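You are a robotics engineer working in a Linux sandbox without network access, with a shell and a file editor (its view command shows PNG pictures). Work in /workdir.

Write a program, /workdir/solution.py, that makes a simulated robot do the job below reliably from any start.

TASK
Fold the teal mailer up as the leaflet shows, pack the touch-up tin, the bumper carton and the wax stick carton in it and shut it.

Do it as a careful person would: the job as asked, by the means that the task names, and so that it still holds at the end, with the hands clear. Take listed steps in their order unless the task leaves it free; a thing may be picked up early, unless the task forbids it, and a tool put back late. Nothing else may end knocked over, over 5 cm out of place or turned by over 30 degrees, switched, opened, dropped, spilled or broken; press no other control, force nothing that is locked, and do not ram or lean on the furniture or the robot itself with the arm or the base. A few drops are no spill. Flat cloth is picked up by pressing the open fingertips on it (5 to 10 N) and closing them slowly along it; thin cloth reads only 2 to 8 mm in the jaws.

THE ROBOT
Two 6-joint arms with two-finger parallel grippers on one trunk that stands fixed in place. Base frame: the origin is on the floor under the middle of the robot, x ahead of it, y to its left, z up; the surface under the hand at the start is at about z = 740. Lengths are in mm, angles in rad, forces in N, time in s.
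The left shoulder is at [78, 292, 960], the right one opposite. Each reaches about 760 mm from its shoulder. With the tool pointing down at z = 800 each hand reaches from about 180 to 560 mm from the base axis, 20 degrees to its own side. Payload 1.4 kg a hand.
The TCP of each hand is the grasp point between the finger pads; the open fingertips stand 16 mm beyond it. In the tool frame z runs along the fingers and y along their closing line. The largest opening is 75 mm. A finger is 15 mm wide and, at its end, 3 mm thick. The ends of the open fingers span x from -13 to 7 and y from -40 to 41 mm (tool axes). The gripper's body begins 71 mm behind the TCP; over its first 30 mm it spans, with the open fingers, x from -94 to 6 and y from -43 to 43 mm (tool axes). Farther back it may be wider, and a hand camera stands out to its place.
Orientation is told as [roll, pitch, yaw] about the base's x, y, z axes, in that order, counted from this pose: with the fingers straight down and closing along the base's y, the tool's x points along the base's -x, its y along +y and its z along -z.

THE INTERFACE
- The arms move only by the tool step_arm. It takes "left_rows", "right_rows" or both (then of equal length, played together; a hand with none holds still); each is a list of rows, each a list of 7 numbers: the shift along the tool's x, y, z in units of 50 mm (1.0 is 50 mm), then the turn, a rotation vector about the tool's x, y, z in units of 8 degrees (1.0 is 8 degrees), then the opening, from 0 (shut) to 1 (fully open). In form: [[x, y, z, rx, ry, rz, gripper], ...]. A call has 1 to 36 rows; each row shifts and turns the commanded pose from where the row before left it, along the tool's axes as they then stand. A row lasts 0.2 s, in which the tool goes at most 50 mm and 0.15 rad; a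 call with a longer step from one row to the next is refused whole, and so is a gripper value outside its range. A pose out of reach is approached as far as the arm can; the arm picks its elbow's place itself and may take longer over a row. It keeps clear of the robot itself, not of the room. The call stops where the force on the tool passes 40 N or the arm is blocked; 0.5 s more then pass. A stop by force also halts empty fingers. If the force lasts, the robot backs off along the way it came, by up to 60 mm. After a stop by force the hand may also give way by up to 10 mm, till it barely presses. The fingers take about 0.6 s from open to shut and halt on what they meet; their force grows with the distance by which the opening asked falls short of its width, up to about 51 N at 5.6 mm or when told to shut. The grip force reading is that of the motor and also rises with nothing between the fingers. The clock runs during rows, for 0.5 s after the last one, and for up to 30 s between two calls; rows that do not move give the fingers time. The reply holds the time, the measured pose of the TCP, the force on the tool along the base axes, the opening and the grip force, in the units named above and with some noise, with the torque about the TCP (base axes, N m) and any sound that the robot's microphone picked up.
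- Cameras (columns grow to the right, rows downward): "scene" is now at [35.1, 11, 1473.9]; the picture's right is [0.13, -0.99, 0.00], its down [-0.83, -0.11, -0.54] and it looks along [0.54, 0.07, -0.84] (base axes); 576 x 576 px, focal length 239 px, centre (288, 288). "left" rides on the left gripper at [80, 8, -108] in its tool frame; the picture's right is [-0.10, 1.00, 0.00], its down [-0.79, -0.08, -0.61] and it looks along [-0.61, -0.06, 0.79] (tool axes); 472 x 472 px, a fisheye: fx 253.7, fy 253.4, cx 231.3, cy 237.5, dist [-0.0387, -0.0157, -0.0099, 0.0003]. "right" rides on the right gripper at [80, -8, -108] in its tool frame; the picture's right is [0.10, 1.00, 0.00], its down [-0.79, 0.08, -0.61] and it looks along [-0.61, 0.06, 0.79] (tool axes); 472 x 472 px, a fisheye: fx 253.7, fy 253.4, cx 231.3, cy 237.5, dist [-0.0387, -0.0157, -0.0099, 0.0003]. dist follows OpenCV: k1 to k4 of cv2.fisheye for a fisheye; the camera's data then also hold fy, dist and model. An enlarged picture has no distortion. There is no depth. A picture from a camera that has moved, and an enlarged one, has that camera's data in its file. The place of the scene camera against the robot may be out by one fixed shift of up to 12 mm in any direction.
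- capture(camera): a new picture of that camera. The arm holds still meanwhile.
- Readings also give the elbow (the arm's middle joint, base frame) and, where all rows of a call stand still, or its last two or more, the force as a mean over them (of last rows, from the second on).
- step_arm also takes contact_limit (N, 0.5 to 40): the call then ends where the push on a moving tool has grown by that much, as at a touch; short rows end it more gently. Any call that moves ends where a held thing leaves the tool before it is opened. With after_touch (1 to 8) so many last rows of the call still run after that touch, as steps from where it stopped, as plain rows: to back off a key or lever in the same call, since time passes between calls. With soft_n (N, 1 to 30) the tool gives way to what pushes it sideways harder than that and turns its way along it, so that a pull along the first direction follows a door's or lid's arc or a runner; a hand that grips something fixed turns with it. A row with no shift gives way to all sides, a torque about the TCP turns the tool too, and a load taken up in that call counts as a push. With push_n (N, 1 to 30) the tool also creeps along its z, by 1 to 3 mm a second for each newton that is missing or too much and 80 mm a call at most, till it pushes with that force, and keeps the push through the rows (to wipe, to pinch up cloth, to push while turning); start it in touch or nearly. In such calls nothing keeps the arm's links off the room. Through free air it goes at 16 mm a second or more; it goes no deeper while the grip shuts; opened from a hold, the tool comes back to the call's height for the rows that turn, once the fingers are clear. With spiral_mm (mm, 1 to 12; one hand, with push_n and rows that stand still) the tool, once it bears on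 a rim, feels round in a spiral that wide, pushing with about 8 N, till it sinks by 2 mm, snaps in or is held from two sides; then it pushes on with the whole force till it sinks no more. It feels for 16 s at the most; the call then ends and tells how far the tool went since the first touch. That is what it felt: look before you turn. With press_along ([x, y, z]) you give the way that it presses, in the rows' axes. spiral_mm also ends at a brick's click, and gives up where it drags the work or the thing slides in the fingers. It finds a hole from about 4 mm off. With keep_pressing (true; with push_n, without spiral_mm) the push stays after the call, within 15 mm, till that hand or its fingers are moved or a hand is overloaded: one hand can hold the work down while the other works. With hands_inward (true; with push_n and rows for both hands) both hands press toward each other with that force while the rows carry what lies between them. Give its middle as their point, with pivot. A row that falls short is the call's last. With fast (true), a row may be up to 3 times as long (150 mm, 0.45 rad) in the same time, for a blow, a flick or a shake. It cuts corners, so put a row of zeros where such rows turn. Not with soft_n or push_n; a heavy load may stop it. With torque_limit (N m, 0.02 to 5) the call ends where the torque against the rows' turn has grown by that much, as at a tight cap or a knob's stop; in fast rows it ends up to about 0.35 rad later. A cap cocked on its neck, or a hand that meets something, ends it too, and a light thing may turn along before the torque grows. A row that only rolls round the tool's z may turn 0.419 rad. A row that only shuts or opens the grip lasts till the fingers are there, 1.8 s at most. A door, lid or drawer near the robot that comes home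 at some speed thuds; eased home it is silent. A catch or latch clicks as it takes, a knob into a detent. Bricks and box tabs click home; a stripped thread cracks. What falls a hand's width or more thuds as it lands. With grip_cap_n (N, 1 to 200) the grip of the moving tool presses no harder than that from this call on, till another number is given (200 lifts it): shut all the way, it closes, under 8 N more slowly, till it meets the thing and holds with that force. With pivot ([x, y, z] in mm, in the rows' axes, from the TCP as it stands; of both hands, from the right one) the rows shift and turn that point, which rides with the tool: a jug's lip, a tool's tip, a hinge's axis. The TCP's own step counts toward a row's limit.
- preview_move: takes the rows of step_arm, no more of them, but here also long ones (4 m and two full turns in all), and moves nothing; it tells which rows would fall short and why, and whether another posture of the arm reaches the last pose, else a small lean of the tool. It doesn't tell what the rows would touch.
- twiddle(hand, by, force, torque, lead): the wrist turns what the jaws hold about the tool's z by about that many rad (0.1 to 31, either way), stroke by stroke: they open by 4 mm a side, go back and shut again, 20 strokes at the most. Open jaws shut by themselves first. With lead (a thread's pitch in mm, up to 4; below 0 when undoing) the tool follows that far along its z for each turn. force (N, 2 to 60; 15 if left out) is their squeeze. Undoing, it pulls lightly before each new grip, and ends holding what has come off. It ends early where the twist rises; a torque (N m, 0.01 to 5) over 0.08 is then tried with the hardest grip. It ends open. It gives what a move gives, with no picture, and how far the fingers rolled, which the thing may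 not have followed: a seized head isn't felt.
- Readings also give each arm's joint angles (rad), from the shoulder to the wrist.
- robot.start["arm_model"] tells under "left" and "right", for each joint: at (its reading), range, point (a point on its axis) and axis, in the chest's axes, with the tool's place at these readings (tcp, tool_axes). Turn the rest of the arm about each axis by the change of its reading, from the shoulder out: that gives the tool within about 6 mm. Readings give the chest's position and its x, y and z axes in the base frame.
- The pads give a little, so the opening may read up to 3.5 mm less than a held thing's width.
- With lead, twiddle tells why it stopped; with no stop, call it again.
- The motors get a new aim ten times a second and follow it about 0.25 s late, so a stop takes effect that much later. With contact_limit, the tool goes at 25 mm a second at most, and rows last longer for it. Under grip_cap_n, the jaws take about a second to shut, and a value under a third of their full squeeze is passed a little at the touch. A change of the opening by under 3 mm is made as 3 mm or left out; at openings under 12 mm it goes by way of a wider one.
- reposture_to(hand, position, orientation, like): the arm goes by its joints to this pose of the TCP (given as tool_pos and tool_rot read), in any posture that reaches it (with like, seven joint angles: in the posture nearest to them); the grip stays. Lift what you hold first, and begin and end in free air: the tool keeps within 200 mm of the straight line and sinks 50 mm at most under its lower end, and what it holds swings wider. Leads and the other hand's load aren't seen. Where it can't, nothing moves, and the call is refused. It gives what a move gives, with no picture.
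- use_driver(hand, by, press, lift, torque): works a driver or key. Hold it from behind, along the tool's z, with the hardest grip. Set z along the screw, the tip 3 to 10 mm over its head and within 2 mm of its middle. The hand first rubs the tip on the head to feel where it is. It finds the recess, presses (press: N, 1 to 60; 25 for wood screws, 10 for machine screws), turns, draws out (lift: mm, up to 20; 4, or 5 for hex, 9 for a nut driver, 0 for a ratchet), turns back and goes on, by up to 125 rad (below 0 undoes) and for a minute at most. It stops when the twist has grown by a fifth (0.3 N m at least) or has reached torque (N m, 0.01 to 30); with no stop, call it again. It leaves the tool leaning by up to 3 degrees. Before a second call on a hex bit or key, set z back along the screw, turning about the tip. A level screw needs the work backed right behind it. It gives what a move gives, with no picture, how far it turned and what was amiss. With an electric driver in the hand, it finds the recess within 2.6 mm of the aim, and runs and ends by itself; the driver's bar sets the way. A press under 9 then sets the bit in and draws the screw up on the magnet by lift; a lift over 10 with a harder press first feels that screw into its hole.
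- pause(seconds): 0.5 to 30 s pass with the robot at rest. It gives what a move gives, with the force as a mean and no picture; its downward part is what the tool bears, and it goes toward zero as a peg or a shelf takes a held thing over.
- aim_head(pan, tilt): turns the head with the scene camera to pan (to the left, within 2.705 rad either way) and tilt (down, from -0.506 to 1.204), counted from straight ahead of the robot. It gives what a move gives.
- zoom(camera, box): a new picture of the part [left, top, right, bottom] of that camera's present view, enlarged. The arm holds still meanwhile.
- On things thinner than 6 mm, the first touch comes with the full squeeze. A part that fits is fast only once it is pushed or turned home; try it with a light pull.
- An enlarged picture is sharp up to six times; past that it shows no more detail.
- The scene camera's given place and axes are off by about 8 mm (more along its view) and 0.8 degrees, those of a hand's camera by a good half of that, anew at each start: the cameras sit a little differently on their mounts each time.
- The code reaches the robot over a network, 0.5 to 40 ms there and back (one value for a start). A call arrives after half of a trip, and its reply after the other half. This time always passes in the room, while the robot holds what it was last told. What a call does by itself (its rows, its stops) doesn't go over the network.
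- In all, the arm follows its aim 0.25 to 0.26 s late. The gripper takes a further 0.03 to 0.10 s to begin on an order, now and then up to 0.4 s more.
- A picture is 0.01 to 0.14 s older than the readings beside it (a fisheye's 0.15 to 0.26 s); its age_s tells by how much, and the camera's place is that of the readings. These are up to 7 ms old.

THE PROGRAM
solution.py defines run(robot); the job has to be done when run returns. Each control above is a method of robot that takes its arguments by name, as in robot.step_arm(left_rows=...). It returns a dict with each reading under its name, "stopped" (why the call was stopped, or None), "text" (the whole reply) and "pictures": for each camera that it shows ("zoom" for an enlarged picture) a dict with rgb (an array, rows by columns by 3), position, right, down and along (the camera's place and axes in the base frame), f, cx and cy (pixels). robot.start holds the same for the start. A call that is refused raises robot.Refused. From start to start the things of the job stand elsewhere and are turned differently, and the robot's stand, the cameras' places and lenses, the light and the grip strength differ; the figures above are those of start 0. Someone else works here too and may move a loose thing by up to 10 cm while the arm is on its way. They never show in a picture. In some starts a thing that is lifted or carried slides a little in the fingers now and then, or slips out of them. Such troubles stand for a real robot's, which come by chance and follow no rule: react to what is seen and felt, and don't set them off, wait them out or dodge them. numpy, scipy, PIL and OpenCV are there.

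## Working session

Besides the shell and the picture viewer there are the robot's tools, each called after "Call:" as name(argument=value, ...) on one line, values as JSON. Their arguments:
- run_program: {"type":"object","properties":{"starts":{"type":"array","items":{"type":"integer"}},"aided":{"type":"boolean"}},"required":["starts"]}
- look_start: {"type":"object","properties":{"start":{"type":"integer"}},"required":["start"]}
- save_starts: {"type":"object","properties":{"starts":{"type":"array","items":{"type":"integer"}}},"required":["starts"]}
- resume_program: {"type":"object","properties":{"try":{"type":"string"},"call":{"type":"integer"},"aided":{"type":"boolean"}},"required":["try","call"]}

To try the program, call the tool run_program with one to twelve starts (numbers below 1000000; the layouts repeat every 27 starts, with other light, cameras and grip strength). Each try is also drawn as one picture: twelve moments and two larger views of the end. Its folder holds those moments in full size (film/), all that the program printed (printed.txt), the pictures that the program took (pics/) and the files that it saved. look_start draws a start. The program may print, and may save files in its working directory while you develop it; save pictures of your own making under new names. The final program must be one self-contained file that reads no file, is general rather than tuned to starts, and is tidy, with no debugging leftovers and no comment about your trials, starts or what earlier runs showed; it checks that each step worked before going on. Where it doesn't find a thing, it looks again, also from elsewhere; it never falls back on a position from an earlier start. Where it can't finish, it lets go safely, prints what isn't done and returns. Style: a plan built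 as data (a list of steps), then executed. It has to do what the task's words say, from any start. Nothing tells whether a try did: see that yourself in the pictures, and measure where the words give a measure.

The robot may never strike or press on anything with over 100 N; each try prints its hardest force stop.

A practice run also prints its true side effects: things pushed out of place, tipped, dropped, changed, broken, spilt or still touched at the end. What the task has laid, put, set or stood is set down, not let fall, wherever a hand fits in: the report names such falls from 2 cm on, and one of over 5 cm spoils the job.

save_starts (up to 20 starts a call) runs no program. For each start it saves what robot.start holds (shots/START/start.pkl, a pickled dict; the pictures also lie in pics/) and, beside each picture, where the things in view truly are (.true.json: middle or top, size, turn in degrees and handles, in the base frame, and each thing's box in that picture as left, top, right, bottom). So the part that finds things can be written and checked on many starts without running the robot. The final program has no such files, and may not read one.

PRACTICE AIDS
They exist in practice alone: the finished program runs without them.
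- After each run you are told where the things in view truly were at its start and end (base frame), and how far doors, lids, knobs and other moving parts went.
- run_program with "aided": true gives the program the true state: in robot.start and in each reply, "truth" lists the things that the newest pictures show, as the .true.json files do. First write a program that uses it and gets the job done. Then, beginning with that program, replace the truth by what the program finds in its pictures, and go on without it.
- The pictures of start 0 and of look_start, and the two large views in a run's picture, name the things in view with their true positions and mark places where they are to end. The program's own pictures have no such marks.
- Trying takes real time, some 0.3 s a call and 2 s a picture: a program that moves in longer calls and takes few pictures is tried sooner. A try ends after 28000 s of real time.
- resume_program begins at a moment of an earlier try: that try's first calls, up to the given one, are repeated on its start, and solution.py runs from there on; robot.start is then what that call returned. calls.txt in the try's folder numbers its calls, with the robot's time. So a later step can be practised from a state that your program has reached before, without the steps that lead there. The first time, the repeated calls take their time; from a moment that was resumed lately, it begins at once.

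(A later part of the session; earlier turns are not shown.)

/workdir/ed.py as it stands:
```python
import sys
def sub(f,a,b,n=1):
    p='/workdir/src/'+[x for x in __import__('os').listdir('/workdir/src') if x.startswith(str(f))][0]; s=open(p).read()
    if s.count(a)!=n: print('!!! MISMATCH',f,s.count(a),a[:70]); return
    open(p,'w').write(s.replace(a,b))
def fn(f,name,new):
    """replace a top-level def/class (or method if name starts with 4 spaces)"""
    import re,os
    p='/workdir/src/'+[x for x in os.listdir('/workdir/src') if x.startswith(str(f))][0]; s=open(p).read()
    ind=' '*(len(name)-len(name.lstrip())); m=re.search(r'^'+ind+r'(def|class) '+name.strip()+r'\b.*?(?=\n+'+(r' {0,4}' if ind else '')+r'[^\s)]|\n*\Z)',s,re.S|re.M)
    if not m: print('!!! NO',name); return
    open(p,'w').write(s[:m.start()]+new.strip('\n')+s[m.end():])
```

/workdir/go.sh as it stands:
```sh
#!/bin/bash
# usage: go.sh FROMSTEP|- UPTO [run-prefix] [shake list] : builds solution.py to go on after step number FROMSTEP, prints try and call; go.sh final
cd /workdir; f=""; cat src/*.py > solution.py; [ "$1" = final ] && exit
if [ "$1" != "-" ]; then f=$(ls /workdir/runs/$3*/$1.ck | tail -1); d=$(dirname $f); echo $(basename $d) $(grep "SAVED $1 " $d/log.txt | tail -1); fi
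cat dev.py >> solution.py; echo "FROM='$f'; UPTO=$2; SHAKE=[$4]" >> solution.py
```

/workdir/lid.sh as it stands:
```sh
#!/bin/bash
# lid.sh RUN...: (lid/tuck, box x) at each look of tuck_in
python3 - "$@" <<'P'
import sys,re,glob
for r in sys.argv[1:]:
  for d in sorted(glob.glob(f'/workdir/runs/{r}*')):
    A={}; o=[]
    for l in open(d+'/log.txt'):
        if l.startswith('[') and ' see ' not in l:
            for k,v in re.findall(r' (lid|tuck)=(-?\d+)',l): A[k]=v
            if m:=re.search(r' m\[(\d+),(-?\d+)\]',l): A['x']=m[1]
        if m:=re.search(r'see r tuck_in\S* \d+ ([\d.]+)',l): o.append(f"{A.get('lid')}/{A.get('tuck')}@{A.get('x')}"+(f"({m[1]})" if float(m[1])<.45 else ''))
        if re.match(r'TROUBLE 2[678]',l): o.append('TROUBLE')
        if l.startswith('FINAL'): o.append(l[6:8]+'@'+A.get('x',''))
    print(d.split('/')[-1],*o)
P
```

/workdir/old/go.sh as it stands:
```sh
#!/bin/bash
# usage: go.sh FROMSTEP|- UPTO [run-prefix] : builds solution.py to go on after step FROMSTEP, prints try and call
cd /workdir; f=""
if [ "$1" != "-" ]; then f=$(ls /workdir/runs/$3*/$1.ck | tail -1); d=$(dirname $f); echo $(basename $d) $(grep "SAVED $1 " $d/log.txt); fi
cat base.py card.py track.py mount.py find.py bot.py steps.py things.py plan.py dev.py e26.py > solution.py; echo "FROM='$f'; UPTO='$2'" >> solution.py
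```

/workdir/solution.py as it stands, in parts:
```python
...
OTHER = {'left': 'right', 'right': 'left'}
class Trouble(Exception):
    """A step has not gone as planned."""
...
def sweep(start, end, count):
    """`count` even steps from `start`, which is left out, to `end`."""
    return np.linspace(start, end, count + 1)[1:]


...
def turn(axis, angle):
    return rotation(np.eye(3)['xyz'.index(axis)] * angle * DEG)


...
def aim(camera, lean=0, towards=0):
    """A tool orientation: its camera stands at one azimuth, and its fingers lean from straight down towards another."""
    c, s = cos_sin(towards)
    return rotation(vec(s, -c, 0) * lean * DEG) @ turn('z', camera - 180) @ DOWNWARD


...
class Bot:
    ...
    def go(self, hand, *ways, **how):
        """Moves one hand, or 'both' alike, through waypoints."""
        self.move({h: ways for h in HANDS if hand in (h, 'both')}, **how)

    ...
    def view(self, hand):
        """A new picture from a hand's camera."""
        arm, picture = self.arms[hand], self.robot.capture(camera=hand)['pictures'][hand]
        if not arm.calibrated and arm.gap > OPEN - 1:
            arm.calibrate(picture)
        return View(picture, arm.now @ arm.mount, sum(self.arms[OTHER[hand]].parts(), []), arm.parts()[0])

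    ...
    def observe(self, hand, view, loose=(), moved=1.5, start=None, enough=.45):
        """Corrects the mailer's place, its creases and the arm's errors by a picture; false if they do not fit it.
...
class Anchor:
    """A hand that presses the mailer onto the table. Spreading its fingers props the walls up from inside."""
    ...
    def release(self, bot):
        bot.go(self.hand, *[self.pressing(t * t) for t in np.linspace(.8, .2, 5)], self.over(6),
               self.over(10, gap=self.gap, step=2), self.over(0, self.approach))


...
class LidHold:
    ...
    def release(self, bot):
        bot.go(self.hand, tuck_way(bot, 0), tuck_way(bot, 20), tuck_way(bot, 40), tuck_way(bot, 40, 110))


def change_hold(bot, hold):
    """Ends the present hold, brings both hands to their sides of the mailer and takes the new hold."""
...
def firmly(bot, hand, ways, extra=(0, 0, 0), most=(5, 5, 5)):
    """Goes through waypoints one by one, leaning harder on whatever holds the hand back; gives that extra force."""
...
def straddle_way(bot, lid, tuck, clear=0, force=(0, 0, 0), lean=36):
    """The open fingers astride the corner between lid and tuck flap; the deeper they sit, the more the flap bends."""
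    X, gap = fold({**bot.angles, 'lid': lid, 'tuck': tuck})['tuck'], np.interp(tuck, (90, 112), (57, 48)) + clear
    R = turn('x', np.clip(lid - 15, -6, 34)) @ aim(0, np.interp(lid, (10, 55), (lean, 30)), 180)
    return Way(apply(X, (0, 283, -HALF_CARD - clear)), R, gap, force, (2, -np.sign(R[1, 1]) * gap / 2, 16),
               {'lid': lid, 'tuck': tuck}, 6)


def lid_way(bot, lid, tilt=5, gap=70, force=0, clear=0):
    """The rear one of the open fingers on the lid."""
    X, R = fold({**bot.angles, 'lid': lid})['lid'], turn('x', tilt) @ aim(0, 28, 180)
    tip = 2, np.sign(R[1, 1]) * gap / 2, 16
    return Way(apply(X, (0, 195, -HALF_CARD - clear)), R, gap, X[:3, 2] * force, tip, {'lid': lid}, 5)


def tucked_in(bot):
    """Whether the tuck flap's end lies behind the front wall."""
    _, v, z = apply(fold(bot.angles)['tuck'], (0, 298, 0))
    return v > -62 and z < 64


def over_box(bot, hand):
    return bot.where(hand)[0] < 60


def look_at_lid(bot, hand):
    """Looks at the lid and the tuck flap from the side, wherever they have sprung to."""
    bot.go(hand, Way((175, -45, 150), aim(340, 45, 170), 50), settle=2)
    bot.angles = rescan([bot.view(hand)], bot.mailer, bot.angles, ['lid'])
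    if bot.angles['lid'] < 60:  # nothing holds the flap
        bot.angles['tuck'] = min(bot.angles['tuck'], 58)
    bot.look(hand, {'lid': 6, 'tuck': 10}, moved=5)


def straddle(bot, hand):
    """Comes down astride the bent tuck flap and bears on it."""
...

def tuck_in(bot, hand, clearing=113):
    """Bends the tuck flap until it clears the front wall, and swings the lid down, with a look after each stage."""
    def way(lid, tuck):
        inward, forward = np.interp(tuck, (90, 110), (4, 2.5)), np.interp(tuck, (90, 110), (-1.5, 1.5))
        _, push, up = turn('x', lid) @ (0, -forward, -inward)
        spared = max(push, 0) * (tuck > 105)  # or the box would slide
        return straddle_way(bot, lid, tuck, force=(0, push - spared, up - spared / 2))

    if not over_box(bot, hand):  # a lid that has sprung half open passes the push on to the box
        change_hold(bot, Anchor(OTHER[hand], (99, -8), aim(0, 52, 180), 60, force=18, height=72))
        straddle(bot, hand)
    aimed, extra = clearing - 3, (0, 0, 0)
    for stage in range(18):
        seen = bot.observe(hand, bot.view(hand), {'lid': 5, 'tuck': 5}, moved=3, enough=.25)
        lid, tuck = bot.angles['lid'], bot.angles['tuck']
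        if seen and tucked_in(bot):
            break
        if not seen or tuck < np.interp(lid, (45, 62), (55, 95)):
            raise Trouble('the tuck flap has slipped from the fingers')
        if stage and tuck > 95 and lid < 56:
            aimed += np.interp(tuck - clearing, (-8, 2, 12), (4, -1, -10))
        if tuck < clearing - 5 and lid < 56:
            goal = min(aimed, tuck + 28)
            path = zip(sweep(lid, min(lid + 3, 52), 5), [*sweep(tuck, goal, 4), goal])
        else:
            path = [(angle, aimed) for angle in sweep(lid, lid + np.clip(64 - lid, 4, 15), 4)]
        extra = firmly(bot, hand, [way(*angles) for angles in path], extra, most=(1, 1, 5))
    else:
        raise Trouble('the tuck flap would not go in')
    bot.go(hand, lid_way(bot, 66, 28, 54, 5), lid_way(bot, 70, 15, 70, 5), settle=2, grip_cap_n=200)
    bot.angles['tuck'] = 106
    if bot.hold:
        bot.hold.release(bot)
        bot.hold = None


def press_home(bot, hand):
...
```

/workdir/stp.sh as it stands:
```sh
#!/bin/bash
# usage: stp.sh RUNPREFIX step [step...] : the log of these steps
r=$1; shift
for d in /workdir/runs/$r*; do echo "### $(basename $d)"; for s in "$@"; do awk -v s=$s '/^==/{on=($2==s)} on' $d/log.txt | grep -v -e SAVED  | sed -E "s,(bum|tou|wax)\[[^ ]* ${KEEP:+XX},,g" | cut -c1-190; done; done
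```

Call:
resume_program(try="127_start73", call=543, aided=true)

```text
start 73: the program ran to its end; ended at 1121 s after 103 calls; force stops 0; side effects: none; picture: runs/129_start73/film.png
truly, at the start (base frame, mm): teal mailer middle [380.0, -76.0, 741.0], turned -77.0 degrees; touch-up tin middle [512.0, 192.0, 751.0], turned -6.0 degrees; teal mailer inside top [384.0, -75.0, 743.0], turned -77.0 degrees; bumper carton middle [563.0, -361.0, 750.0], turned 154.0 degrees; wax stick carton middle [676.0, -259.0, 749.0], turned 6.0 degrees; teal mailer right front ear middle [322.0, -219.0, 741.0], turned to -0.0 degrees (shut 90.0, open 0.0); teal mailer left front ear middle [264.0, 25.0, 741.0], turned to -0.0 degrees (shut 90.0, open 0.0); teal mailer right outer wall middle [412.0, -211.0, 741.0], turned to -0.0 degrees (shut 90.0, open 0.0); teal mailer left outer wall middle [348.0, 58.0, 741.0], turned to -0.0 degrees (shut 90.0, open 0.0); teal mailer left wall top middle [339.0, 95.0, 741.0], turned to 0.0 degrees (shut 90.0, open 0.0); teal mailer right wall top middle [421.0, -247.0, 741.0], turned to 0.0 degrees (shut 90.0, open 0.0); teal mailer left inner wall middle [331.0, 131.0, 741.0], turned to 0.0 degrees (shut 90.0, open 0.0); teal mailer front wall middle [292.0, -97.0, 741.0], turned to 0.0 degrees (shut 90.0, open 0.0); teal mailer right inner wall middle [429.0, -284.0, 741.0], turned to 0.0 degrees (shut 90.0, open 0.0); teal mailer right back ear middle [496.0, -177.0, 741.0], turned to 0.0 degrees (shut 90.0, open 0.0); teal mailer left back ear middle [438.0, 66.0, 741.0], turned to 0.0 degrees (shut 90.0, open 0.0)
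truly, at the end (base frame, mm): teal mailer middle [422.0, -17.0, 741.0], turned -95.0 degrees; touch-up tin middle [426.0, 36.0, 754.0], turned 4.0 degrees; bumper carton middle [425.0, -29.0, 753.0], turned 176.0 degrees; wax stick carton middle [414.0, -83.0, 752.0], turned -4.0 degrees; teal mailer right wall top middle [414.0, -117.0, 811.0], turned to 81.0 degrees (shut 90.0, open 0.0); teal mailer right outer wall middle [413.0, -120.0, 776.0], turned to 89.7 degrees (shut 90.0, open 0.0); teal mailer right inner wall middle [414.0, -113.0, 778.0], turned to 98.3 degrees (shut 90.0, open 0.0); teal mailer right lid wing middle [416.0, -106.0, 783.0], turned to 96.3 degrees (shut 90.0, open 0.0); teal mailer left wall top middle [430.0, 83.0, 811.0], turned to 81.3 degrees (shut 90.0, open 0.0); teal mailer left outer wall middle [430.0, 86.0, 776.0], turned to 89.7 degrees (shut 90.0, open 0.0); teal mailer left inner wall middle [429.0, 79.0, 778.0], turned to 98.1 degrees (shut 90.0, open 0.0); teal mailer left lid wing middle [430.0, 72.0, 783.0], turned to 95.1 degrees (shut 90.0, open 0.0)
truly, parts that move: teal mailer right front ear turns from 90 (shut) to 0 (open) degrees: -0 at the start, -0 to 89.5 on the way, 89.5 at the end; teal mailer left front ear turns from 90 (shut) to 0 (open) degrees: -0 at the start, -0 to 90.1 on the way, 89.5 at the end; teal mailer right outer wall turns from 90 (shut) to 0 (open) degrees: -0 at the start, -0 to 89.7 on the way, 89.7 at the end; teal mailer left outer wall turns from 90 (shut) to 0 (open) degrees: -0 at the start, -0 to 90.4 on the way, 89.7 at the end; teal mailer left wall top turns from 90 (shut) to 0 (open) degrees: 0 at the start, 0 to 81.3 on the way, 81.3 at the end; teal mailer right wall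 top turns from 90 (shut) to 0 (open) degrees: 0 at the start, 0 to 81 on the way, 81 at the end; teal mailer left inner wall turns from 90 (shut) to 0 (open) degrees: 0 at the start, 0 to 98.5 on the way, 98.1 at the end; teal mailer front wall turns from 90 (shut) to 0 (open) degrees: 0 at the start, 0 to 89.6 on the way, 89.4 at the end
Trouble in the step "tuck the flap in": shake lid.
```

```bash
cd /workdir && ./lid.sh 129 && ./stp.sh 129 27 28 | sed -n '/TROUBLE/,$p' | head -90
```

```text
129_start73 None/None@None 8/112@426 19/115@426 32/115@426 45/115@427 TROUBLE 36/82@411 47/105@411 48/108@412(0.39) 53/115@413(0.42) 66/105@430 ok@422
TROUBLE 27 shake lid
RECOVER
[570] withdraw:6  | l [230,389,192] e[0,1,0] g44
[571] withdraw:8 tuck=106 | l [283,388,287] e[-2,0,1] g44
[572] withdraw:6 lid=55 m[434,2]-91 tuck=91 | r [-6,389,90] e[-1,2,-1] g75
[573] withdraw:8 lid=36 m[411,-7]-96 tuck=68 | r [46,331,166] e[-3,0,-4] g75
[574] let_go:14  | l [430,207,209] e[0,-3,-1] g44
[576] let_go:14  | r [429,210,207] e[-1,0,-3] g75
[578] survey:2  | l [430,208,209] e[0,-2,-1] g44 | r [429,210,207] e[-1,0,-3] g75
[581] locate_mailer:9  | l [199,342,179] e[-2,-2,-1] g75 | r [199,345,179] e[1,1,-1] g75
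[583] see l locate_mailer:15 147 0.84  [5.  1.6 1.1] tuck:110/68
[583] see r locate_mailer:15 187 0.64  [0.6 3.6 1. ] tuck:110/68
rescan lid:33>40/36 tuck:110>96/68
[585] see l locate_mailer:15 171 0.92  [-1.  -2.3  0.5]
[585] see r locate_mailer:15 177 0.72  [-0.8  0.9  1.1]
[586] change_hold:6  | l [235,-28,188] e[5,2,-2] g75 | r [234,-29,187] e[4,1,-3] g75
[587] look_at_lid:2  | r [174,-46,149] e[-1,-1,-1] g50
rescan lid:37>40/36
[589] see r look_at_lid:6 264 0.78  [1.8 1.  0.2] back:89/91 lid:38/36 tuck:66/68
recovered
== 27 tuck the flap in
[590] change_hold:6  | l [231,-32,190] e[1,-2,0] g75 | r [230,-26,190] e[0,4,0] g50
[591] take:2  | l [168,-9,128] e[-2,-1,0] g60
[592] see l take:3 130 0.76  [ 1.6 -0.6 -1.2]
[593] take:4  | l [117,-9,87] e[-2,-1,0] g60
[594] see l take:5 118 0.81  [-0.5 -0.5 -0.3]
[595] take:6  | l [104,-9,78] e[0,-1,0] g60
[596] take:10 lw=95 | l [101,-9,71] e[2,-1,-3] g60 off-1
[597] straddle:3  | r [-2,-56,191] e[-2,-1,2] g65 off0
[598] see r straddle:4 135 0.79  [ 0.6  0.2 -0.9] back:89/91 lid:37/36 tuck:68/68
[599] straddle:6 | r [0,-55,151] e[0,-1,0] g60 off0
[600] straddle:7 lid=37 tuck=75 | r [5,-52,143] e[5,2,-5] g57 off-1
[601] straddle:8 lid=36 tuck=82 | r [7,-44,142] e[7,9,-3] g57 off1
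[602] see r tuck_in:13 131 0.51  [-1.6 -3.5  0.6] lw:92/95 back:89/90 lid:37/36 tuck:79/82
[603] tuck_in:26 tuck=98 | r [6,-40,134] e[6,9,0] g57 off-19
[604] tuck_in:26 lw=96 lid=38 tuck=102 | r [5,-40,128] e[5,6,0] g57 off-16
[605] tuck_in:26 lw=97 lid=42 tuck=106 | r [5,-42,119] e[5,2,-3] g54 off-15
[606] tuck_in:26 lw=99 lid=47 | r [5,-47,110] e[5,-8,-7] g50 off-12
[607] tuck_in:26 tuck=105 | r [3,-49,110] e[3,-10,-7] g50 off-13
[608] see r tuck_in:13 125 0.54  [ 3.1  3.9 -1.6] lw:92/99 back:89/90 lid:45/47 tuck:106/105
[609] tuck_in:26 lw=95 lid=48 | r [0,-46,106] e[0,-4,-1] g49 off30
[610] tuck_in:26 m[412,-7]-96 | r [0,-46,105] e[0,-5,-1] g49 off29
[611] tuck_in:26 tuck=107 | r [0,-45,104] e[0,-4,1] g49 off30
[612] tuck_in:26 m[412,-7]-95 tuck=108 | r [-1,-43,103] e[-1,-4,1] g49 off28
[613] tuck_in:26 | r [-3,-43,103] e[-3,-4,2] g49 off28
[614] see r tuck_in:13 118 0.39  [ 0.3 -7.8  0.5] lw:92/95 back:89/90 lid:49/48 tuck:107/109
[615] tuck_in:26 lid=50 tuck=110 | r [-2,-50,99] e[-2,-7,-1] g49 off-6
[616] tuck_in:26 lid=51 m[413,-7]-95 tuck=112 | r [-1,-47,96] e[-1,-6,-2] g49 off-20
[617] tuck_in:26 lid=52 | r [-1,-47,94] e[-1,-6,-2] g49 off-21
[618] tuck_in:26 tuck=115 | r [-1,-45,92] e[-1,-6,-2] g49 off-21
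[619] tuck_in:26 lid=53 | r [-1,-45,92] e[-1,-6,-1] g49 off-19
[620] see r tuck_in:13 148 0.42  [-3.3  0.   1.2] lw:92/95 back:89/90 lid:52/53 tuck:114/115
[621] tuck_in:26 lid=55 m[419,-8]-95 tuck=114 | r [-4,-43,90] e[-4,-2,3] g48 off-42
[622] tuck_in:26 lid=56 m[423,-9]-95 | r [-4,-41,88] e[-4,1,6] g48 off7
[623] tuck_in:26 lid=62 m[428,-11]-95 tuck=108 | r [-3,-40,82] e[-3,2,4] g48 off-5
[624] tuck_in:26 lid=66 m[430,-12]-95 tuck=105 | r [-3,-41,76] e[-3,1,4] g48 off8
[625] see r tuck_in:13 182 0.65  [ -2.3 -10.9   0.2] lw:92/95 back:89/91 lid:66/66 tuck:106/105
[626] tuck_in:29 lid=75 m[424,-14]-94 tuck=101 | r [1,-13,89] e[1,-6,-7] g70 off7
[627] release:1 lid=78 m[421,-17]-95 tuck=99 | l [171,-8,129] e[2,0,2] g60
== 28 press the lid shut
[628] press_home:7 lid=84 tuck=96 | r [4,-18,80] e[4,-9,-10] g70
[629] press_home:7 lid=91 tuck=88 | r [2,-20,71] e[2,-9,-9] g70
[630] press_home:7  | r [2,-20,70] e[2,-8,-3] g70
[631] press_home:7  | r [2,-20,69] e[2,-8,-1] g70
[633] press_home:9 m[422,-17]-95 | r [1,-11,132] e[1,0,-1] g70
[634] change_hold:6  | l [231,-28,190] e[1,2,0] g60 | r [233,-26,189] e[3,4,-1] g70
[636] look_at_lid:2  | r [175,-45,150] e[0,0,0] g50
rescan
[638] see r look_at_lid:6 310 0.75  [-4.7  2.4  0.7] back:89/91 lid:88/92 tuck:87/88
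[639] withdraw:6  | l [225,406,191] e[3,-2,0] g75
[640] withdraw:8  | l [279,412,286] e[3,-1,1] g75
[641] withdraw:6  | r [180,350,150] e[0,-1,0] g75
[642] withdraw:8  | r [255,331,228] e[0,1,0] g75
[643] let_go:14  | l [430,208,210] e[0,-2,0] g75
[645] let_go:14  | r [430,209,208] e[0,-1,-2] g75
FINAL ok lid~88 lt=81 lw=95 lid=92 rt=81 rw=96 tuck=88
```

```bash
cd /workdir && ./go.sh 26 99 127_start73 "'lid','out'"; tail -1 solution.py
```

```text
127_start73 SAVED 26 543
FROM='/workdir/runs/127_start73/26.ck'; UPTO=99; SHAKE=['lid','out']
```

Call:
resume_program(try="127_start73", call=543, aided=true)

```text
start 73: the program ran to its end; ended at 1362 s after 241 calls; force stops 0; side effects: none; picture: runs/130_start73/film.png
truly, at the start (base frame, mm): teal mailer middle [380.0, -76.0, 741.0], turned -77.0 degrees; touch-up tin middle [512.0, 192.0, 751.0], turned -6.0 degrees; teal mailer inside top [384.0, -75.0, 743.0], turned -77.0 degrees; bumper carton middle [563.0, -361.0, 750.0], turned 154.0 degrees; wax stick carton middle [676.0, -259.0, 749.0], turned 6.0 degrees; teal mailer right front ear middle [322.0, -219.0, 741.0], turned to -0.0 degrees (shut 90.0, open 0.0); teal mailer left front ear middle [264.0, 25.0, 741.0], turned to -0.0 degrees (shut 90.0, open 0.0); teal mailer right outer wall middle [412.0, -211.0, 741.0], turned to -0.0 degrees (shut 90.0, open 0.0); teal mailer left outer wall middle [348.0, 58.0, 741.0], turned to -0.0 degrees (shut 90.0, open 0.0); teal mailer left wall top middle [339.0, 95.0, 741.0], turned to 0.0 degrees (shut 90.0, open 0.0); teal mailer right wall top middle [421.0, -247.0, 741.0], turned to 0.0 degrees (shut 90.0, open 0.0); teal mailer left inner wall middle [331.0, 131.0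, 741.0], turned to 0.0 degrees (shut 90.0, open 0.0); teal mailer front wall middle [292.0, -97.0, 741.0], turned to 0.0 degrees (shut 90.0, open 0.0); teal mailer right inner wall middle [429.0, -284.0, 741.0], turned to 0.0 degrees (shut 90.0, open 0.0); teal mailer right back ear middle [496.0, -177.0, 741.0], turned to 0.0 degrees (shut 90.0, open 0.0); teal mailer left back ear middle [438.0, 66.0, 741.0], turned to 0.0 degrees (shut 90.0, open 0.0)
truly, at the end (base frame, mm): teal mailer middle [423.0, 9.0, 741.0], turned -93.0 degrees; touch-up tin middle [426.0, 58.0, 754.0], turned 6.0 degrees; bumper carton middle [428.0, -6.0, 753.0], turned 178.0 degrees; teal mailer left wall top middle [428.0, 109.0, 811.0], turned to 81.5 degrees (shut 90.0, open 0.0); teal mailer left lid wing middle [425.0, 99.0, 822.0], turned to 95.2 degrees (shut 90.0, open 0.0); teal mailer right wall top middle [417.0, -91.0, 811.0], turned to 81.3 degrees (shut 90.0, open 0.0); teal mailer left outer wall middle [428.0, 112.0, 776.0], turned to 89.7 degrees (shut 90.0, open 0.0); teal mailer right lid wing middle [415.0, -80.0, 822.0], turned to 95.9 degrees (shut 90.0, open 0.0); teal mailer right outer wall middle [417.0, -95.0, 776.0], turned to 89.7 degrees (shut 90.0, open 0.0); teal mailer right inner wall middle [418.0, -87.0, 778.0], turned to 98.0 degrees (shut 90.0, open 0.0); teal mailer tuck flap middle [364.0, 12.0, 859.0], turned to 68.5 degrees (shut 90.0, open 0.0)
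truly, parts that move: teal mailer right front ear turns from 90 (shut) to 0 (open) degrees: -0 at the start, -0 to 89.5 on the way, 89.5 at the end; teal mailer left front ear turns from 90 (shut) to 0 (open) degrees: -0 at the start, -0 to 89.5 on the way, 89.5 at the end; teal mailer right outer wall turns from 90 (shut) to 0 (open) degrees: -0 at the start, -0 to 89.7 on the way, 89.7 at the end; teal mailer left outer wall turns from 90 (shut) to 0 (open) degrees: -0 at the start, -0 to 90.4 on the way, 89.7 at the end; teal mailer left wall top turns from 90 (shut) to 0 (open) degrees: 0 at the start, 0 to 81.5 on the way, 81.5 at the end; teal mailer right wall top turns from 90 (shut) to 0 (open) degrees: 0 at the start, 0 to 81.3 on the way, 81.3 at the end; teal mailer left inner wall turns from 90 (shut) to 0 (open) degrees: 0 at the start, 0 to 98.5 on the way, 98 at the end; teal mailer front wall turns from 90 (shut) to 0 (open) degrees: 0 at the start, 0 to 91.1 on the way, 90.8 at the end
Trouble in the step "tuck the flap in": shake lid.
Trouble in the step "press the lid shut": the mailer is not as expected.
Trouble in the step "tuck the flap in": the tuck flap has slipped from the fingers.
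Trouble in the step "press the lid shut": it does not look right.
Trouble in the step "tuck the flap in": the tuck flap has slipped from the fingers.
Trouble in the step "tuck the flap in": the tuck flap has slipped from the fingers.
```

```bash
cd /workdir && ./lid.sh 130 && ./stp.sh 130 28 | head -50;  ./stp.sh 130 27 | tail -50
```

```text
130_start73 None/None@None 8/111@426 19/115@426 31/115@426 45/115@428 TROUBLE TROUBLE 52/71@417 TROUBLE 54/78@414 64/96@414 74/88@422(0.38) TROUBLE 52/67@423 TROUBLE 53/81@422(0.43) 66/91@422 71/91@422 TROUBLE UN@423
### 130_start73
== 28 press the lid shut
[590] press_home:5 lid=52 m[427,25]-95 | r [-1,21,131] e[-1,0,1] g70
[591] press_home:7 lid=83 m[417,20]-97 tuck=65 | r [3,-16,82] e[3,-7,-7] g70
[592] press_home:7 front=91 lid=85 tuck=59 | r [3,-17,78] e[3,-6,-2] g70
[593] press_home:7 lid=86 tuck=52 | r [3,-17,76] e[3,-6,3] g70
[594] press_home:7 tuck=49 | r [3,-17,75] e[3,-6,5] g70
[596] press_home:9 lid=54 m[417,20]-98 tuck=58 | r [4,-9,132] e[4,2,-1] g70
[597] change_hold:6  | l [230,-31,191] e[0,-1,1] g75 | r [232,-27,189] e[2,3,-1] g70
[599] look_at_lid:2  | r [173,-46,149] e[-2,-1,-1] g50
rescan lid:90>57/54
[601] see r look_at_lid:6 180 0.53 REJECTED [0. 0. 0.] back:89/91 lid:57/54 tuck:0/58
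[602] see r look_at_lid:6 169 0.55  [28.4  9.7  1.4] back:89/91 lid:55/54 tuck:0/58
TROUBLE 28 the mailer is not as expected
RECOVER
[603] withdraw:6  | l [228,389,191] e[0,0,0] g75
[604] withdraw:8  | l [284,392,286] e[2,-2,1] g75
[605] withdraw:6  | r [173,340,150] e[-1,0,0] g75
[606] withdraw:8  | r [249,321,227] e[0,0,-1] g75
[607] let_go:14  | l [430,209,210] e[0,-1,0] g75
[609] let_go:14  | r [430,209,209] e[0,-1,-1] g75
[611] survey:2  | l [430,210,210] e[0,0,0] g75 | r [429,210,209] e[-1,0,-1] g75
[614] locate_mailer:9  | l [218,334,180] e[-2,-2,0] g75 | r [178,334,179] e[-1,-1,-1] g75
[616] see l locate_mailer:15 201 0.84  [ 0.3 -0.8  0.7] tuck:0/58
[616] see r locate_mailer:15 167 0.86  [ 0.3 -0.7  0.5] tuck:0/58
rescan lid:52>57/54
[618] see l locate_mailer:15 194 0.85  [ 0.3 -1.   0.6] tuck:75/58
[618] see r locate_mailer:15 163 0.84  [ 0.3 -0.1  0.2] tuck:75/58
[619] change_hold:6  | l [233,-28,187] e[3,2,-3] g75 | r [233,-29,189] e[3,1,-1] g75
[620] look_at_lid:2  | r [176,-46,149] e[1,-1,-1] g50
rescan lid:52>57/54
[622] see r look_at_lid:6 353 0.79  [ 1.2 -1.4 -0.3] back:89/91 lid:54/54 tuck:53/58
recovered tuck:53/58
== 28 press the lid shut
[686] press_home:7 tuck=63 | r [9,-22,77] e[9,-13,-13] g70
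[687] press_home:7 lid=86 tuck=52 | r [7,-24,74] e[7,-13,-6] g70
[688] press_home:7 tuck=48 | r [7,-24,73] e[7,-13,0] g70
[689] press_home:7 tuck=45 | r [7,-24,72] e[7,-13,2] g70
[691] press_home:9 lid=54 m[422,11]-93 tuck=55 | r [2,-11,130] e[2,0,-3] g70
[692] change_hold:6  | l [230,-27,190] e[0,3,0] g61 | r [232,-27,189] e[2,3,-1] g70
[694] look_at_lid:2  | r [175,-45,149] e[0,0,-1] g49
rescan lid:90>57/54
[696] see r look_at_lid:6 364 0.79  [ -3.9 -12.    1.3] back:89/91 lid:54/54 tuck:50/55
TROUBLE 28 it does not look right
RECOVER
[697] withdraw:6 | l [251,397,191] e[1,-1,1] g75
[698] withdraw:8  | l [306,401,286] e[2,-2,1] g75
[699] withdraw:6  | r [151,342,148] e[-1,-1,-2] g75
[700] withdraw:8  | r [228,324,229] e[0,2,2] g75
[701] let_go:14  | l [431,210,210] e[1,0,0] g75
[732] withdraw:8 lid=53 | r [40,309,218] e[0,-1,0] g75
[733] withdraw:6 lw=95 m[421,11]-93 | l [113,418,76] e[-1,8,4] g75
[734] withdraw:8  | l [202,415,141] e[2,-1,1] g75
[735] let_go:14  | l [431,210,211] e[1,0,1] g75
[737] let_go:14  | r [433,210,210] e[3,0,0] g75
[739] survey:2  | l [431,210,210] e[1,0,0] g75 | r [431,210,210] e[1,0,0] g75
[742] locate_mailer:9  | l [210,341,179] e[0,-2,-1] g75 | r [188,342,181] e[-2,-1,1] g75
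[744] see l locate_mailer:15 207 0.92  [-1.   5.1  0.8]
[744] see r locate_mailer:15 170 0.85  [-0.8 -0.3  0.7]
rescan
[746] see l locate_mailer:15 202 0.89  [-0.6 -0.9  0.6]
[746] see r locate_mailer:15 171 0.87  [-0.8  0.4  0.6]
[747] change_hold:6 | l [235,-28,186] e[5,2,-4] g75 | r [234,-31,189] e[4,-1,-1] g75
[748] look_at_lid:2  | r [175,-45,149] e[0,0,-1] g50
rescan
[750] see r look_at_lid:6 375 0.76  [ 2.1 -2.8  0.1] back:89/90 lid:53/53 tuck:63/68
recovered tuck:63/68
== 27 tuck the flap in
[751] change_hold:6  | l [230,-29,189] e[0,1,-1] g75 | r [230,-27,190] e[0,3,0] g50
[752] take:2  | l [168,-9,128] e[-2,-1,0] g61
[753] see l take:3 225 0.77  [ 2.1 -1.5 -0.4] tuck:63/68
[754] take:4  | l [117,-8,88] e[-2,0,0] g61
[755] see l take:5 89 0.71  [-0.3  0.6 -1.4] tuck:63/68
[756] take:6  | l [103,-10,79] e[0,-2,1] g61
[757] take:10  | l [102,-10,71] e[3,-2,-3] g61 off-7
[758] straddle:3 lw=97 | r [-3,-76,161] e[-3,-1,3] g66 off-4
[759] see r straddle:4 158 0.82  [ 1.  -1.  -0.6] lw:93/97 back:89/90 lid:53/53 tuck:65/68
[762] straddle:6  | r [0,-74,120] e[0,-1,-1] g60 off-4
[763] straddle:7 m[422,11]-93 tuck=71 | r [3,-69,114] e[3,3,-3] g56 off-4
[764] straddle:8 back=90 m[422,10]-93 tuck=81 | r [5,-59,114] e[5,11,0] g56 off-3
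[765] see r tuck_in:13 139 0.43  [-2.6 -0.5 -0.4] lw:93/97 back:89/90 lid:52/53 tuck:77/81
[766] tuck_in:26 lw=95 tuck=94 | r [3,-52,110] e[3,10,4] g56 off21
[767] tuck_in:26 lid=58 | r [3,-54,100] e[3,4,-2] g56 off26
[768] tuck_in:26 lid=61 m[422,11]-93 | r [2,-55,94] e[2,-2,-5] g53 off29
[769] tuck_in:26 lid=66 tuck=91 | r [0,-60,85] e[0,-12,-11] g50 off33
[770] tuck_in:26  | r [1,-59,85] e[1,-11,-11] g50 off30
[771] see r tuck_in:13 80 0.45  [ 1.  -2.3 -2.1] back:89/89 lid:57/66 tuck:90/91
[772] tuck_in:26 tuck=96 | r [-4,-55,85] e[-4,-8,3] g50 off1
[773] tuck_in:26 lid=68 tuck=93 | r [-5,-57,81] e[-5,-11,1] g50 off-1
[774] tuck_in:26 lid=71 tuck=91 | r [-4,-59,76] e[-4,-12,0] g50 off-2
[775] tuck_in:26 | r [-4,-60,75] e[-4,-13,2] g50 off0
[776] see r tuck_in:13 139 0.64  [-0.9  0.7  1.2] back:89/89 lid:71/71 tuck:91/91
TROUBLE 27 the tuck flap has slipped from the fingers
[777] withdraw:6 tuck=83 | r [-20,371,86] e[-2,-4,-3] g75
[778] withdraw:8 lid=54 tuck=68 | r [35,321,168] e[0,-1,0] g75
[779] withdraw:6 m[423,9]-93 | l [126,411,57] e[9,-3,-13] g75
[780] withdraw:8  | l [201,418,141] e[-1,-1,2] g75
[781] let_go:14  | l [430,207,210] e[0,-3,0] g75
[783] let_go:14  | r [432,210,210] e[2,0,0] g75
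FINAL UNDONE tuck the flap in lid~71 lt=82 lw=95 lid=54 rt=81 rw=96 tuck=68
```

```bash
cd /workdir && cat > /tmp/e.py <<'E'
from ed import *
fn(5,'tuck_in','''
def tuck_in(bot, hand, clearing=113):
    """Bends the tuck flap until it clears the front wall, and swings the lid down, with a look after each stage."""
    def way(lid, tuck, propping=False):
        wedged = 0 if propping else np.clip((tuck - 90) / 20, 0, 1)
        _, push, up = turn('x', lid) @ (0, 1.5 - 3 * wedged, 1.5 * wedged - 4)
        spared = max(push, 0) * (wedged > .75)  # or the box would slide
        return straddle_way(bot, lid, tuck, force=(0, push - spared, up - spared / 2))

    if not over_box(bot, hand):  # a lid that has sprung half open passes the push on to the box
        change_hold(bot, Anchor(OTHER[hand], (99, -8), aim(0, 52, 180), 60, force=18, height=72))
        straddle(bot, hand)
    aimed, extra = clearing - 3, (0, 0, 0)
    for stage in range(18):
        seen = bot.observe(hand, bot.view(hand), {'lid': 5, 'tuck': 5}, moved=3, enough=.25)
        lid, tuck = bot.angles['lid'], bot.angles['tuck']
        if seen and tucked_in(bot):
            break
        if not seen or tuck < np.interp(lid, (55, 62), (55, 95)):
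            raise Trouble('the tuck flap has slipped from the fingers')
        if stage and tuck > 95 and lid < 56:
            aimed += np.interp(tuck - clearing, (-8, 2, 12), (4, -1, -10))
        if tuck < clearing - 5 and lid < 56:
            goal = min(aimed, tuck + 28)
            path = zip(sweep(lid, min(lid + 3, 44), 5), [*sweep(tuck, goal, 4), goal], [lid > 30] * 5)
        else:
            path = [(angle, aimed) for angle in sweep(lid, lid + np.clip(64 - lid, 4, 15), 4)]
        extra = firmly(bot, hand, [way(*each) for each in path], extra, most=(1, 1, 5))
    else:
        raise Trouble('the tuck flap would not go in')
    bot.go(hand, lid_way(bot, 66, 28, 54, 5), lid_way(bot, 70, 15, 70, 5), settle=2, grip_cap_n=200)
    bot.angles['tuck'] = 106
    if bot.hold:
        bot.hold.release(bot)
        bot.hold = None
''')
sub(5,"bot.angles['tuck'] = min(bot.angles['tuck'], 58)","bot.angles['tuck'] = np.clip(bot.angles['tuck'], 58 * (bot.angles['lid'] > 25), 58)")
E
PYTHONPATH=/workdir python3 /tmp/e.py; ./go.sh 26 99 127_start73 "'lid','out'"; tail -1 solution.py
```

```text
127_start73 SAVED 26 543
FROM='/workdir/runs/127_start73/26.ck'; UPTO=99; SHAKE=['lid','out']
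```

Call:
resume_program(try="127_start73", call=543, aided=true)

```text
start 73: the program ran to its end; ended at 1250 s after 185 calls; force stops 0; side effects: none; picture: runs/131_start73/film.png
truly, at the start (base frame, mm): teal mailer middle [380.0, -76.0, 741.0], turned -77.0 degrees; touch-up tin middle [512.0, 192.0, 751.0], turned -6.0 degrees; teal mailer inside top [384.0, -75.0, 743.0], turned -77.0 degrees; bumper carton middle [563.0, -361.0, 750.0], turned 154.0 degrees; wax stick carton middle [676.0, -259.0, 749.0], turned 6.0 degrees; teal mailer right front ear middle [322.0, -219.0, 741.0], turned to -0.0 degrees (shut 90.0, open 0.0); teal mailer left front ear middle [264.0, 25.0, 741.0], turned to -0.0 degrees (shut 90.0, open 0.0); teal mailer right outer wall middle [412.0, -211.0, 741.0], turned to -0.0 degrees (shut 90.0, open 0.0); teal mailer left outer wall middle [348.0, 58.0, 741.0], turned to -0.0 degrees (shut 90.0, open 0.0); teal mailer left wall top middle [339.0, 95.0, 741.0], turned to 0.0 degrees (shut 90.0, open 0.0); teal mailer right wall top middle [421.0, -247.0, 741.0], turned to 0.0 degrees (shut 90.0, open 0.0); teal mailer left inner wall middle [331.0, 131.0, 741.0], turned to 0.0 degrees (shut 90.0, open 0.0); teal mailer front wall middle [292.0, -97.0, 741.0], turned to 0.0 degrees (shut 90.0, open 0.0); teal mailer right inner wall middle [429.0, -284.0, 741.0], turned to 0.0 degrees (shut 90.0, open 0.0); teal mailer right back ear middle [496.0, -177.0, 741.0], turned to 0.0 degrees (shut 90.0, open 0.0); teal mailer left back ear middle [438.0, 66.0, 741.0], turned to 0.0 degrees (shut 90.0, open 0.0)
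truly, at the end (base frame, mm): teal mailer middle [466.0, 15.0, 741.0], turned -81.0 degrees; teal mailer left wall top middle [450.0, 113.0, 811.0], turned to 81.4 degrees (shut 90.0, open 0.0); teal mailer left outer wall middle [449.0, 117.0, 776.0], turned to 89.7 degrees (shut 90.0, open 0.0); teal mailer left inner wall middle [450.0, 110.0, 778.0], turned to 97.9 degrees (shut 90.0, open 0.0); teal mailer left lid wing middle [453.0, 104.0, 783.0], turned to 94.9 degrees (shut 90.0, open 0.0)
truly, parts that move: teal mailer right front ear turns from 90 (shut) to 0 (open) degrees: -0 at the start, -0 to 89.5 on the way, 89.5 at the end; teal mailer left front ear turns from 90 (shut) to 0 (open) degrees: -0 at the start, -0 to 90.1 on the way, 89.5 at the end; teal mailer right outer wall turns from 90 (shut) to 0 (open) degrees: -0 at the start, -0 to 89.7 on the way, 89.7 at the end; teal mailer left outer wall turns from 90 (shut) to 0 (open) degrees: -0 at the start, -0 to 90.4 on the way, 89.7 at the end; teal mailer left wall top turns from 90 (shut) to 0 (open) degrees: 0 at the start, 0 to 81.4 on the way, 81.4 at the end; teal mailer right wall top turns from 90 (shut) to 0 (open) degrees: 0 at the start, 0 to 81.2 on the way, 81.2 at the end; teal mailer left inner wall turns from 90 (shut) to 0 (open) degrees: 0 at the start, 0 to 98.5 on the way, 97.9 at the end; teal mailer front wall turns from 90 (shut) to 0 (open) degrees: 0 at the start, 0 to 91.1 on the way, 89.4 at the end
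Trouble in the step "tuck the flap in": shake lid.
Trouble in the step "press the lid shut": the mailer is not as expected.
Trouble in the step "tuck the flap in": the tuck flap has slipped from the fingers.
```

```bash
cd /workdir && ./lid.sh 131 && sed -n '/== 28/,$p' runs/131*/log.txt | grep -v -e withdraw -e let_go | head -80 | cut -c1-150
```

```text
131_start73 None/None@None 8/110@426 19/115@426 31/115@426 44/115@427 TROUBLE TROUBLE 52/70@424(0.43) 53/89@424 56/108@428 59/106@440(0.32) 60/94@450(0.23) TROUBLE 50/81@450 49/108@450 51/116@459(0.42) 69/104@473 ok@466
== 28 press the lid shut
[590] press_home:5 bum[435,18,753]176 lid=50 m[432,35]-95 tou[434,78,754]5 tuck=71 wax[424,-34,752]-4 | r [-1,25,133] e[-1,1,2] g70
[591] press_home:7 bum[428,15,753]174 lid=78 m[425,33]-97 tou[430,76,754]3 tuck=68 wax[415,-37,752]-6 | r [1,-9,89] e[1,0,0] g70
[592] press_home:7 front=91 lid=86 rw=95 tuck=59 | r [1,-11,78] e[1,0,-3] g70
[593] press_home:7 tuck=52 | r [1,-12,76] e[1,0,3] g70
[594] press_home:7 tuck=50 | r [1,-12,76] e[1,0,5] g70
[596] press_home:9 lid=54 m[424,33]-97 tuck=57 wax[414,-37,752]-6 | r [5,-6,131] e[5,4,-2] g70
[597] change_hold:6  | l [230,-31,190] e[0,-1,0] g75 | r [232,-27,189] e[2,3,-1] g70
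[599] look_at_lid:2  | r [174,-46,149] e[-1,-1,-1] g50
rescan lid:90>50/54
[601] see r look_at_lid:6 237 0.52 REJECTED [0. 0. 0.] back:89/91 lid:50/54 tuck:58/57
[602] see r look_at_lid:6 308 0.74  [43.2  0.7  1.1] back:89/91 lid:54/54 tuck:55/57
TROUBLE 28 the mailer is not as expected
RECOVER
[611] survey:2  | l [430,209,210] e[0,-1,0] g75 | r [429,209,210] e[-1,-1,0] g75
[614] locate_mailer:9  | l [233,339,178] e[-1,-3,-2] g75 | r [166,340,180] e[-1,-2,0] g75
[616] see l locate_mailer:15 209 0.87  [ 0.9 -3.8  0.6]
[616] see r locate_mailer:15 164 0.85  [1.  0.9 0.4]
rescan lid:53>56/54
[618] see l locate_mailer:15 206 0.86  [ 0.2 -1.2  0.5]
[618] see r locate_mailer:15 174 0.86  [0.2 0.4 0.2]
[619] look_at_lid:2  | r [177,-48,148] e[2,-3,-2] g50
rescan
[621] see r look_at_lid:6 357 0.77  [ 0.1 -4.3 -0. ] back:89/91 lid:54/54 tuck:50/57
recovered tuck:50/57
== 27 tuck the flap in
[622] take:2  | l [170,-9,127] e[0,-1,-1] g61
[623] see l take:3 140 0.66  [-0.8  3.9 -0.1] tuck:50/57
[624] take:4  | l [115,-9,86] e[-3,-1,-2] g61
[625] see l take:5 68 0.54  [ 0.3 -1.3 -1.1] tuck:50/57
[626] take:6  | l [102,-8,80] e[-2,0,2] g61
[627] take:10 lw=96 lid=52 | l [101,-10,72] e[2,-2,-2] g61 off-6
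[628] straddle:3  | r [0,-80,166] e[0,-2,0] g66 off-3
[629] see r straddle:4 150 0.69  [ 1.1  1.  -1.5] lw:93/96 back:89/91 lid:52/52 tuck:54/57
[632] straddle:6  | r [-1,-77,132] e[-1,-2,1] g60 off-2
[633] straddle:7 lid=53 tuck=62 | r [4,-74,122] e[4,0,-6] g57 off-3
[634] straddle:8 lid=52 tuck=70 | r [6,-63,123] e[6,11,-2] g57 off-3
[635] see r tuck_in:13 147 0.43  [-1.7 -0.7 -0.3] back:89/91 lid:51/52 tuck:61/70
[636] tuck_in:26 back=90 lw=95 tuck=76 wax[414,-37,753]-6 | r [5,-57,124] e[5,11,1] g57 off26
[637] tuck_in:26 lid=53 tuck=78 wax[415,-37,753]-6 | r [4,-57,120] e[4,7,-1] g57 off28
[638] tuck_in:26 tuck=84 | r [4,-54,117] e[4,5,-1] g57 off30
[639] tuck_in:26 tuck=89 | r [5,-51,115] e[5,3,-1] g57 off28
[640] tuck_in:26  | r [4,-50,117] e[4,3,-2] g57 off29
[641] see r tuck_in:13 170 0.77  [-0.5 -2.3 -1.1] back:89/89 lid:51/53 tuck:88/89
[642] tuck_in:26 lid=57 m[425,33]-97 tuck=94 wax[415,-37,752]-6 | r [3,-54,106] e[3,1,1] g57 off-27
[643] tuck_in:26 tuck=100 wax[415,-37,753]-6 | r [0,-47,107] e[0,3,2] g54 off-28
[644] tuck_in:26 back=89 bum[429,15,753]174 tuck=104 | r [-2,-45,107] e[-2,1,2] g51 off-25
[645] tuck_in:26 bum[431,13,753]175 m[427,31]-95 tuck=108 wax[420,-39,753]-4 | r [0,-41,105] e[0,0,-1] g48 off-27
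[646] tuck_in:26 bum[432,13,753]176 lid=56 m[428,31]-95 | r [0,-40,107] e[0,0,-1] g48 off-27
[647] see r tuck_in:13 181 0.71  [-1.9 -6.8  1.1] back:89/89 lid:53/56 tuck:107/107
[648] tuck_in:26 bum[436,11,753]178 lid=64 m[431,28]-93 tuck=107 wax[426,-42,752]-2 | r [1,-48,95] e[1,-2,-1] g48 off-28
[649] tuck_in:26 bum[441,9,753]180 m[435,26]-91 wax[433,-44,753]0 | r [5,-42,97] e[5,1,-2] g48 off-26
[650] tuck_in:26 bum[443,8,753]-179 lid=62 m[438,25]-90 tuck=106 wax[437,-46,753]1 | r [6,-39,99] e[6,2,-2] g48 off-33
[651] tuck_in:26 bum[445,7,753]-178 lid=60 m[439,24]-89 wax[439,-46,753]2 | r [6,-37,104] e[6,2,0] g48 off-27
[652] tuck_in:26 bum[446,7,753]-178 lid=59 m[440,24]-88 wax[441,-47,753]3 | r [6,-35,106] e[6,3,-1] g48 off-32
[653] see r tuck_in:13 81 0.32  [-9.4 -3.8 -1.1] back:89/89 lid:54/59 tuck:108/105
[654] tuck_in:26 bum[447,6,753]-177 m[441,23]-88 tuck=105 wax[442,-47,753]3 | r [-4,-39,104] e[-4,5,10] g48 off-31
[655] tuck_in:26 bum[448,6,753]-177 wax[443,-48,753]3 | r [-3,-38,104] e[-3,4,7] g48 off-27
[656] tuck_in:26 bum[457,3,753]-172 lid=60 m[449,20]-83 tuck=96 wax[457,-51,753]8 | r [7,-37,101] e[7,3,1] g48 off-32
[657] tuck_in:26 lid=58 m[450,19]-83 tuck=94 | r [7,-37,103] e[7,0,0] g48 off-31
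[658] tuck_in:26 lid=60 | r [7,-38,99] e[7,-2,-7] g48 off-30
[659] see r tuck_in:13 46 0.23 REJECTED [0. 0. 0.] back:89/89 lid:44/60 tuck:116/95
TROUBLE 27 the tuck flap has slipped from the fingers
RECOVER
[668] survey:2  | l [431,209,210] e[1,-1,0] g75 | r [429,209,209] e[-1,-1,-1] g75
[671] locate_mailer:9  | l [214,369,180] e[-2,-1,0] g75 | r [182,368,180] e[-2,-2,0] g75
[673] see l locate_mailer:15 181 0.86  [-3.9 -6.   0.5] tuck:116/68
[673] see r locate_mailer:15 171 0.81  [2.2 1.2 1. ] tuck:116/68
rescan tuck:116>116/68
[675] see l locate_mailer:15 193 0.89  [ 0.4 -0.7  0. ] tuck:116/68
[675] see r locate_mailer:15 172 0.8  [ 0.4 -0.6  0.9] tuck:116/68
[676] look_at_lid:2  | r [176,-43,149] e[1,2,-1] g50
rescan
[678] see r look_at_lid:6 356 0.8  [-1.2 -1.4  0.7] back:89/90 lid:53/53 tuck:66/68
recovered
== 27 tuck the flap in
[679] take:2 tou[445,63,754]17 | l [171,-9,125] e[1,-1,-2] g60
[680] see l take:3 181 0.72  [-0.2 -2.4 -1.9]
[681] take:4  | l [117,-9,85] e[-2,-1,-2] g60
[682] see l take:5 83 0.7  [ 0.1  1.2 -0.5]
```

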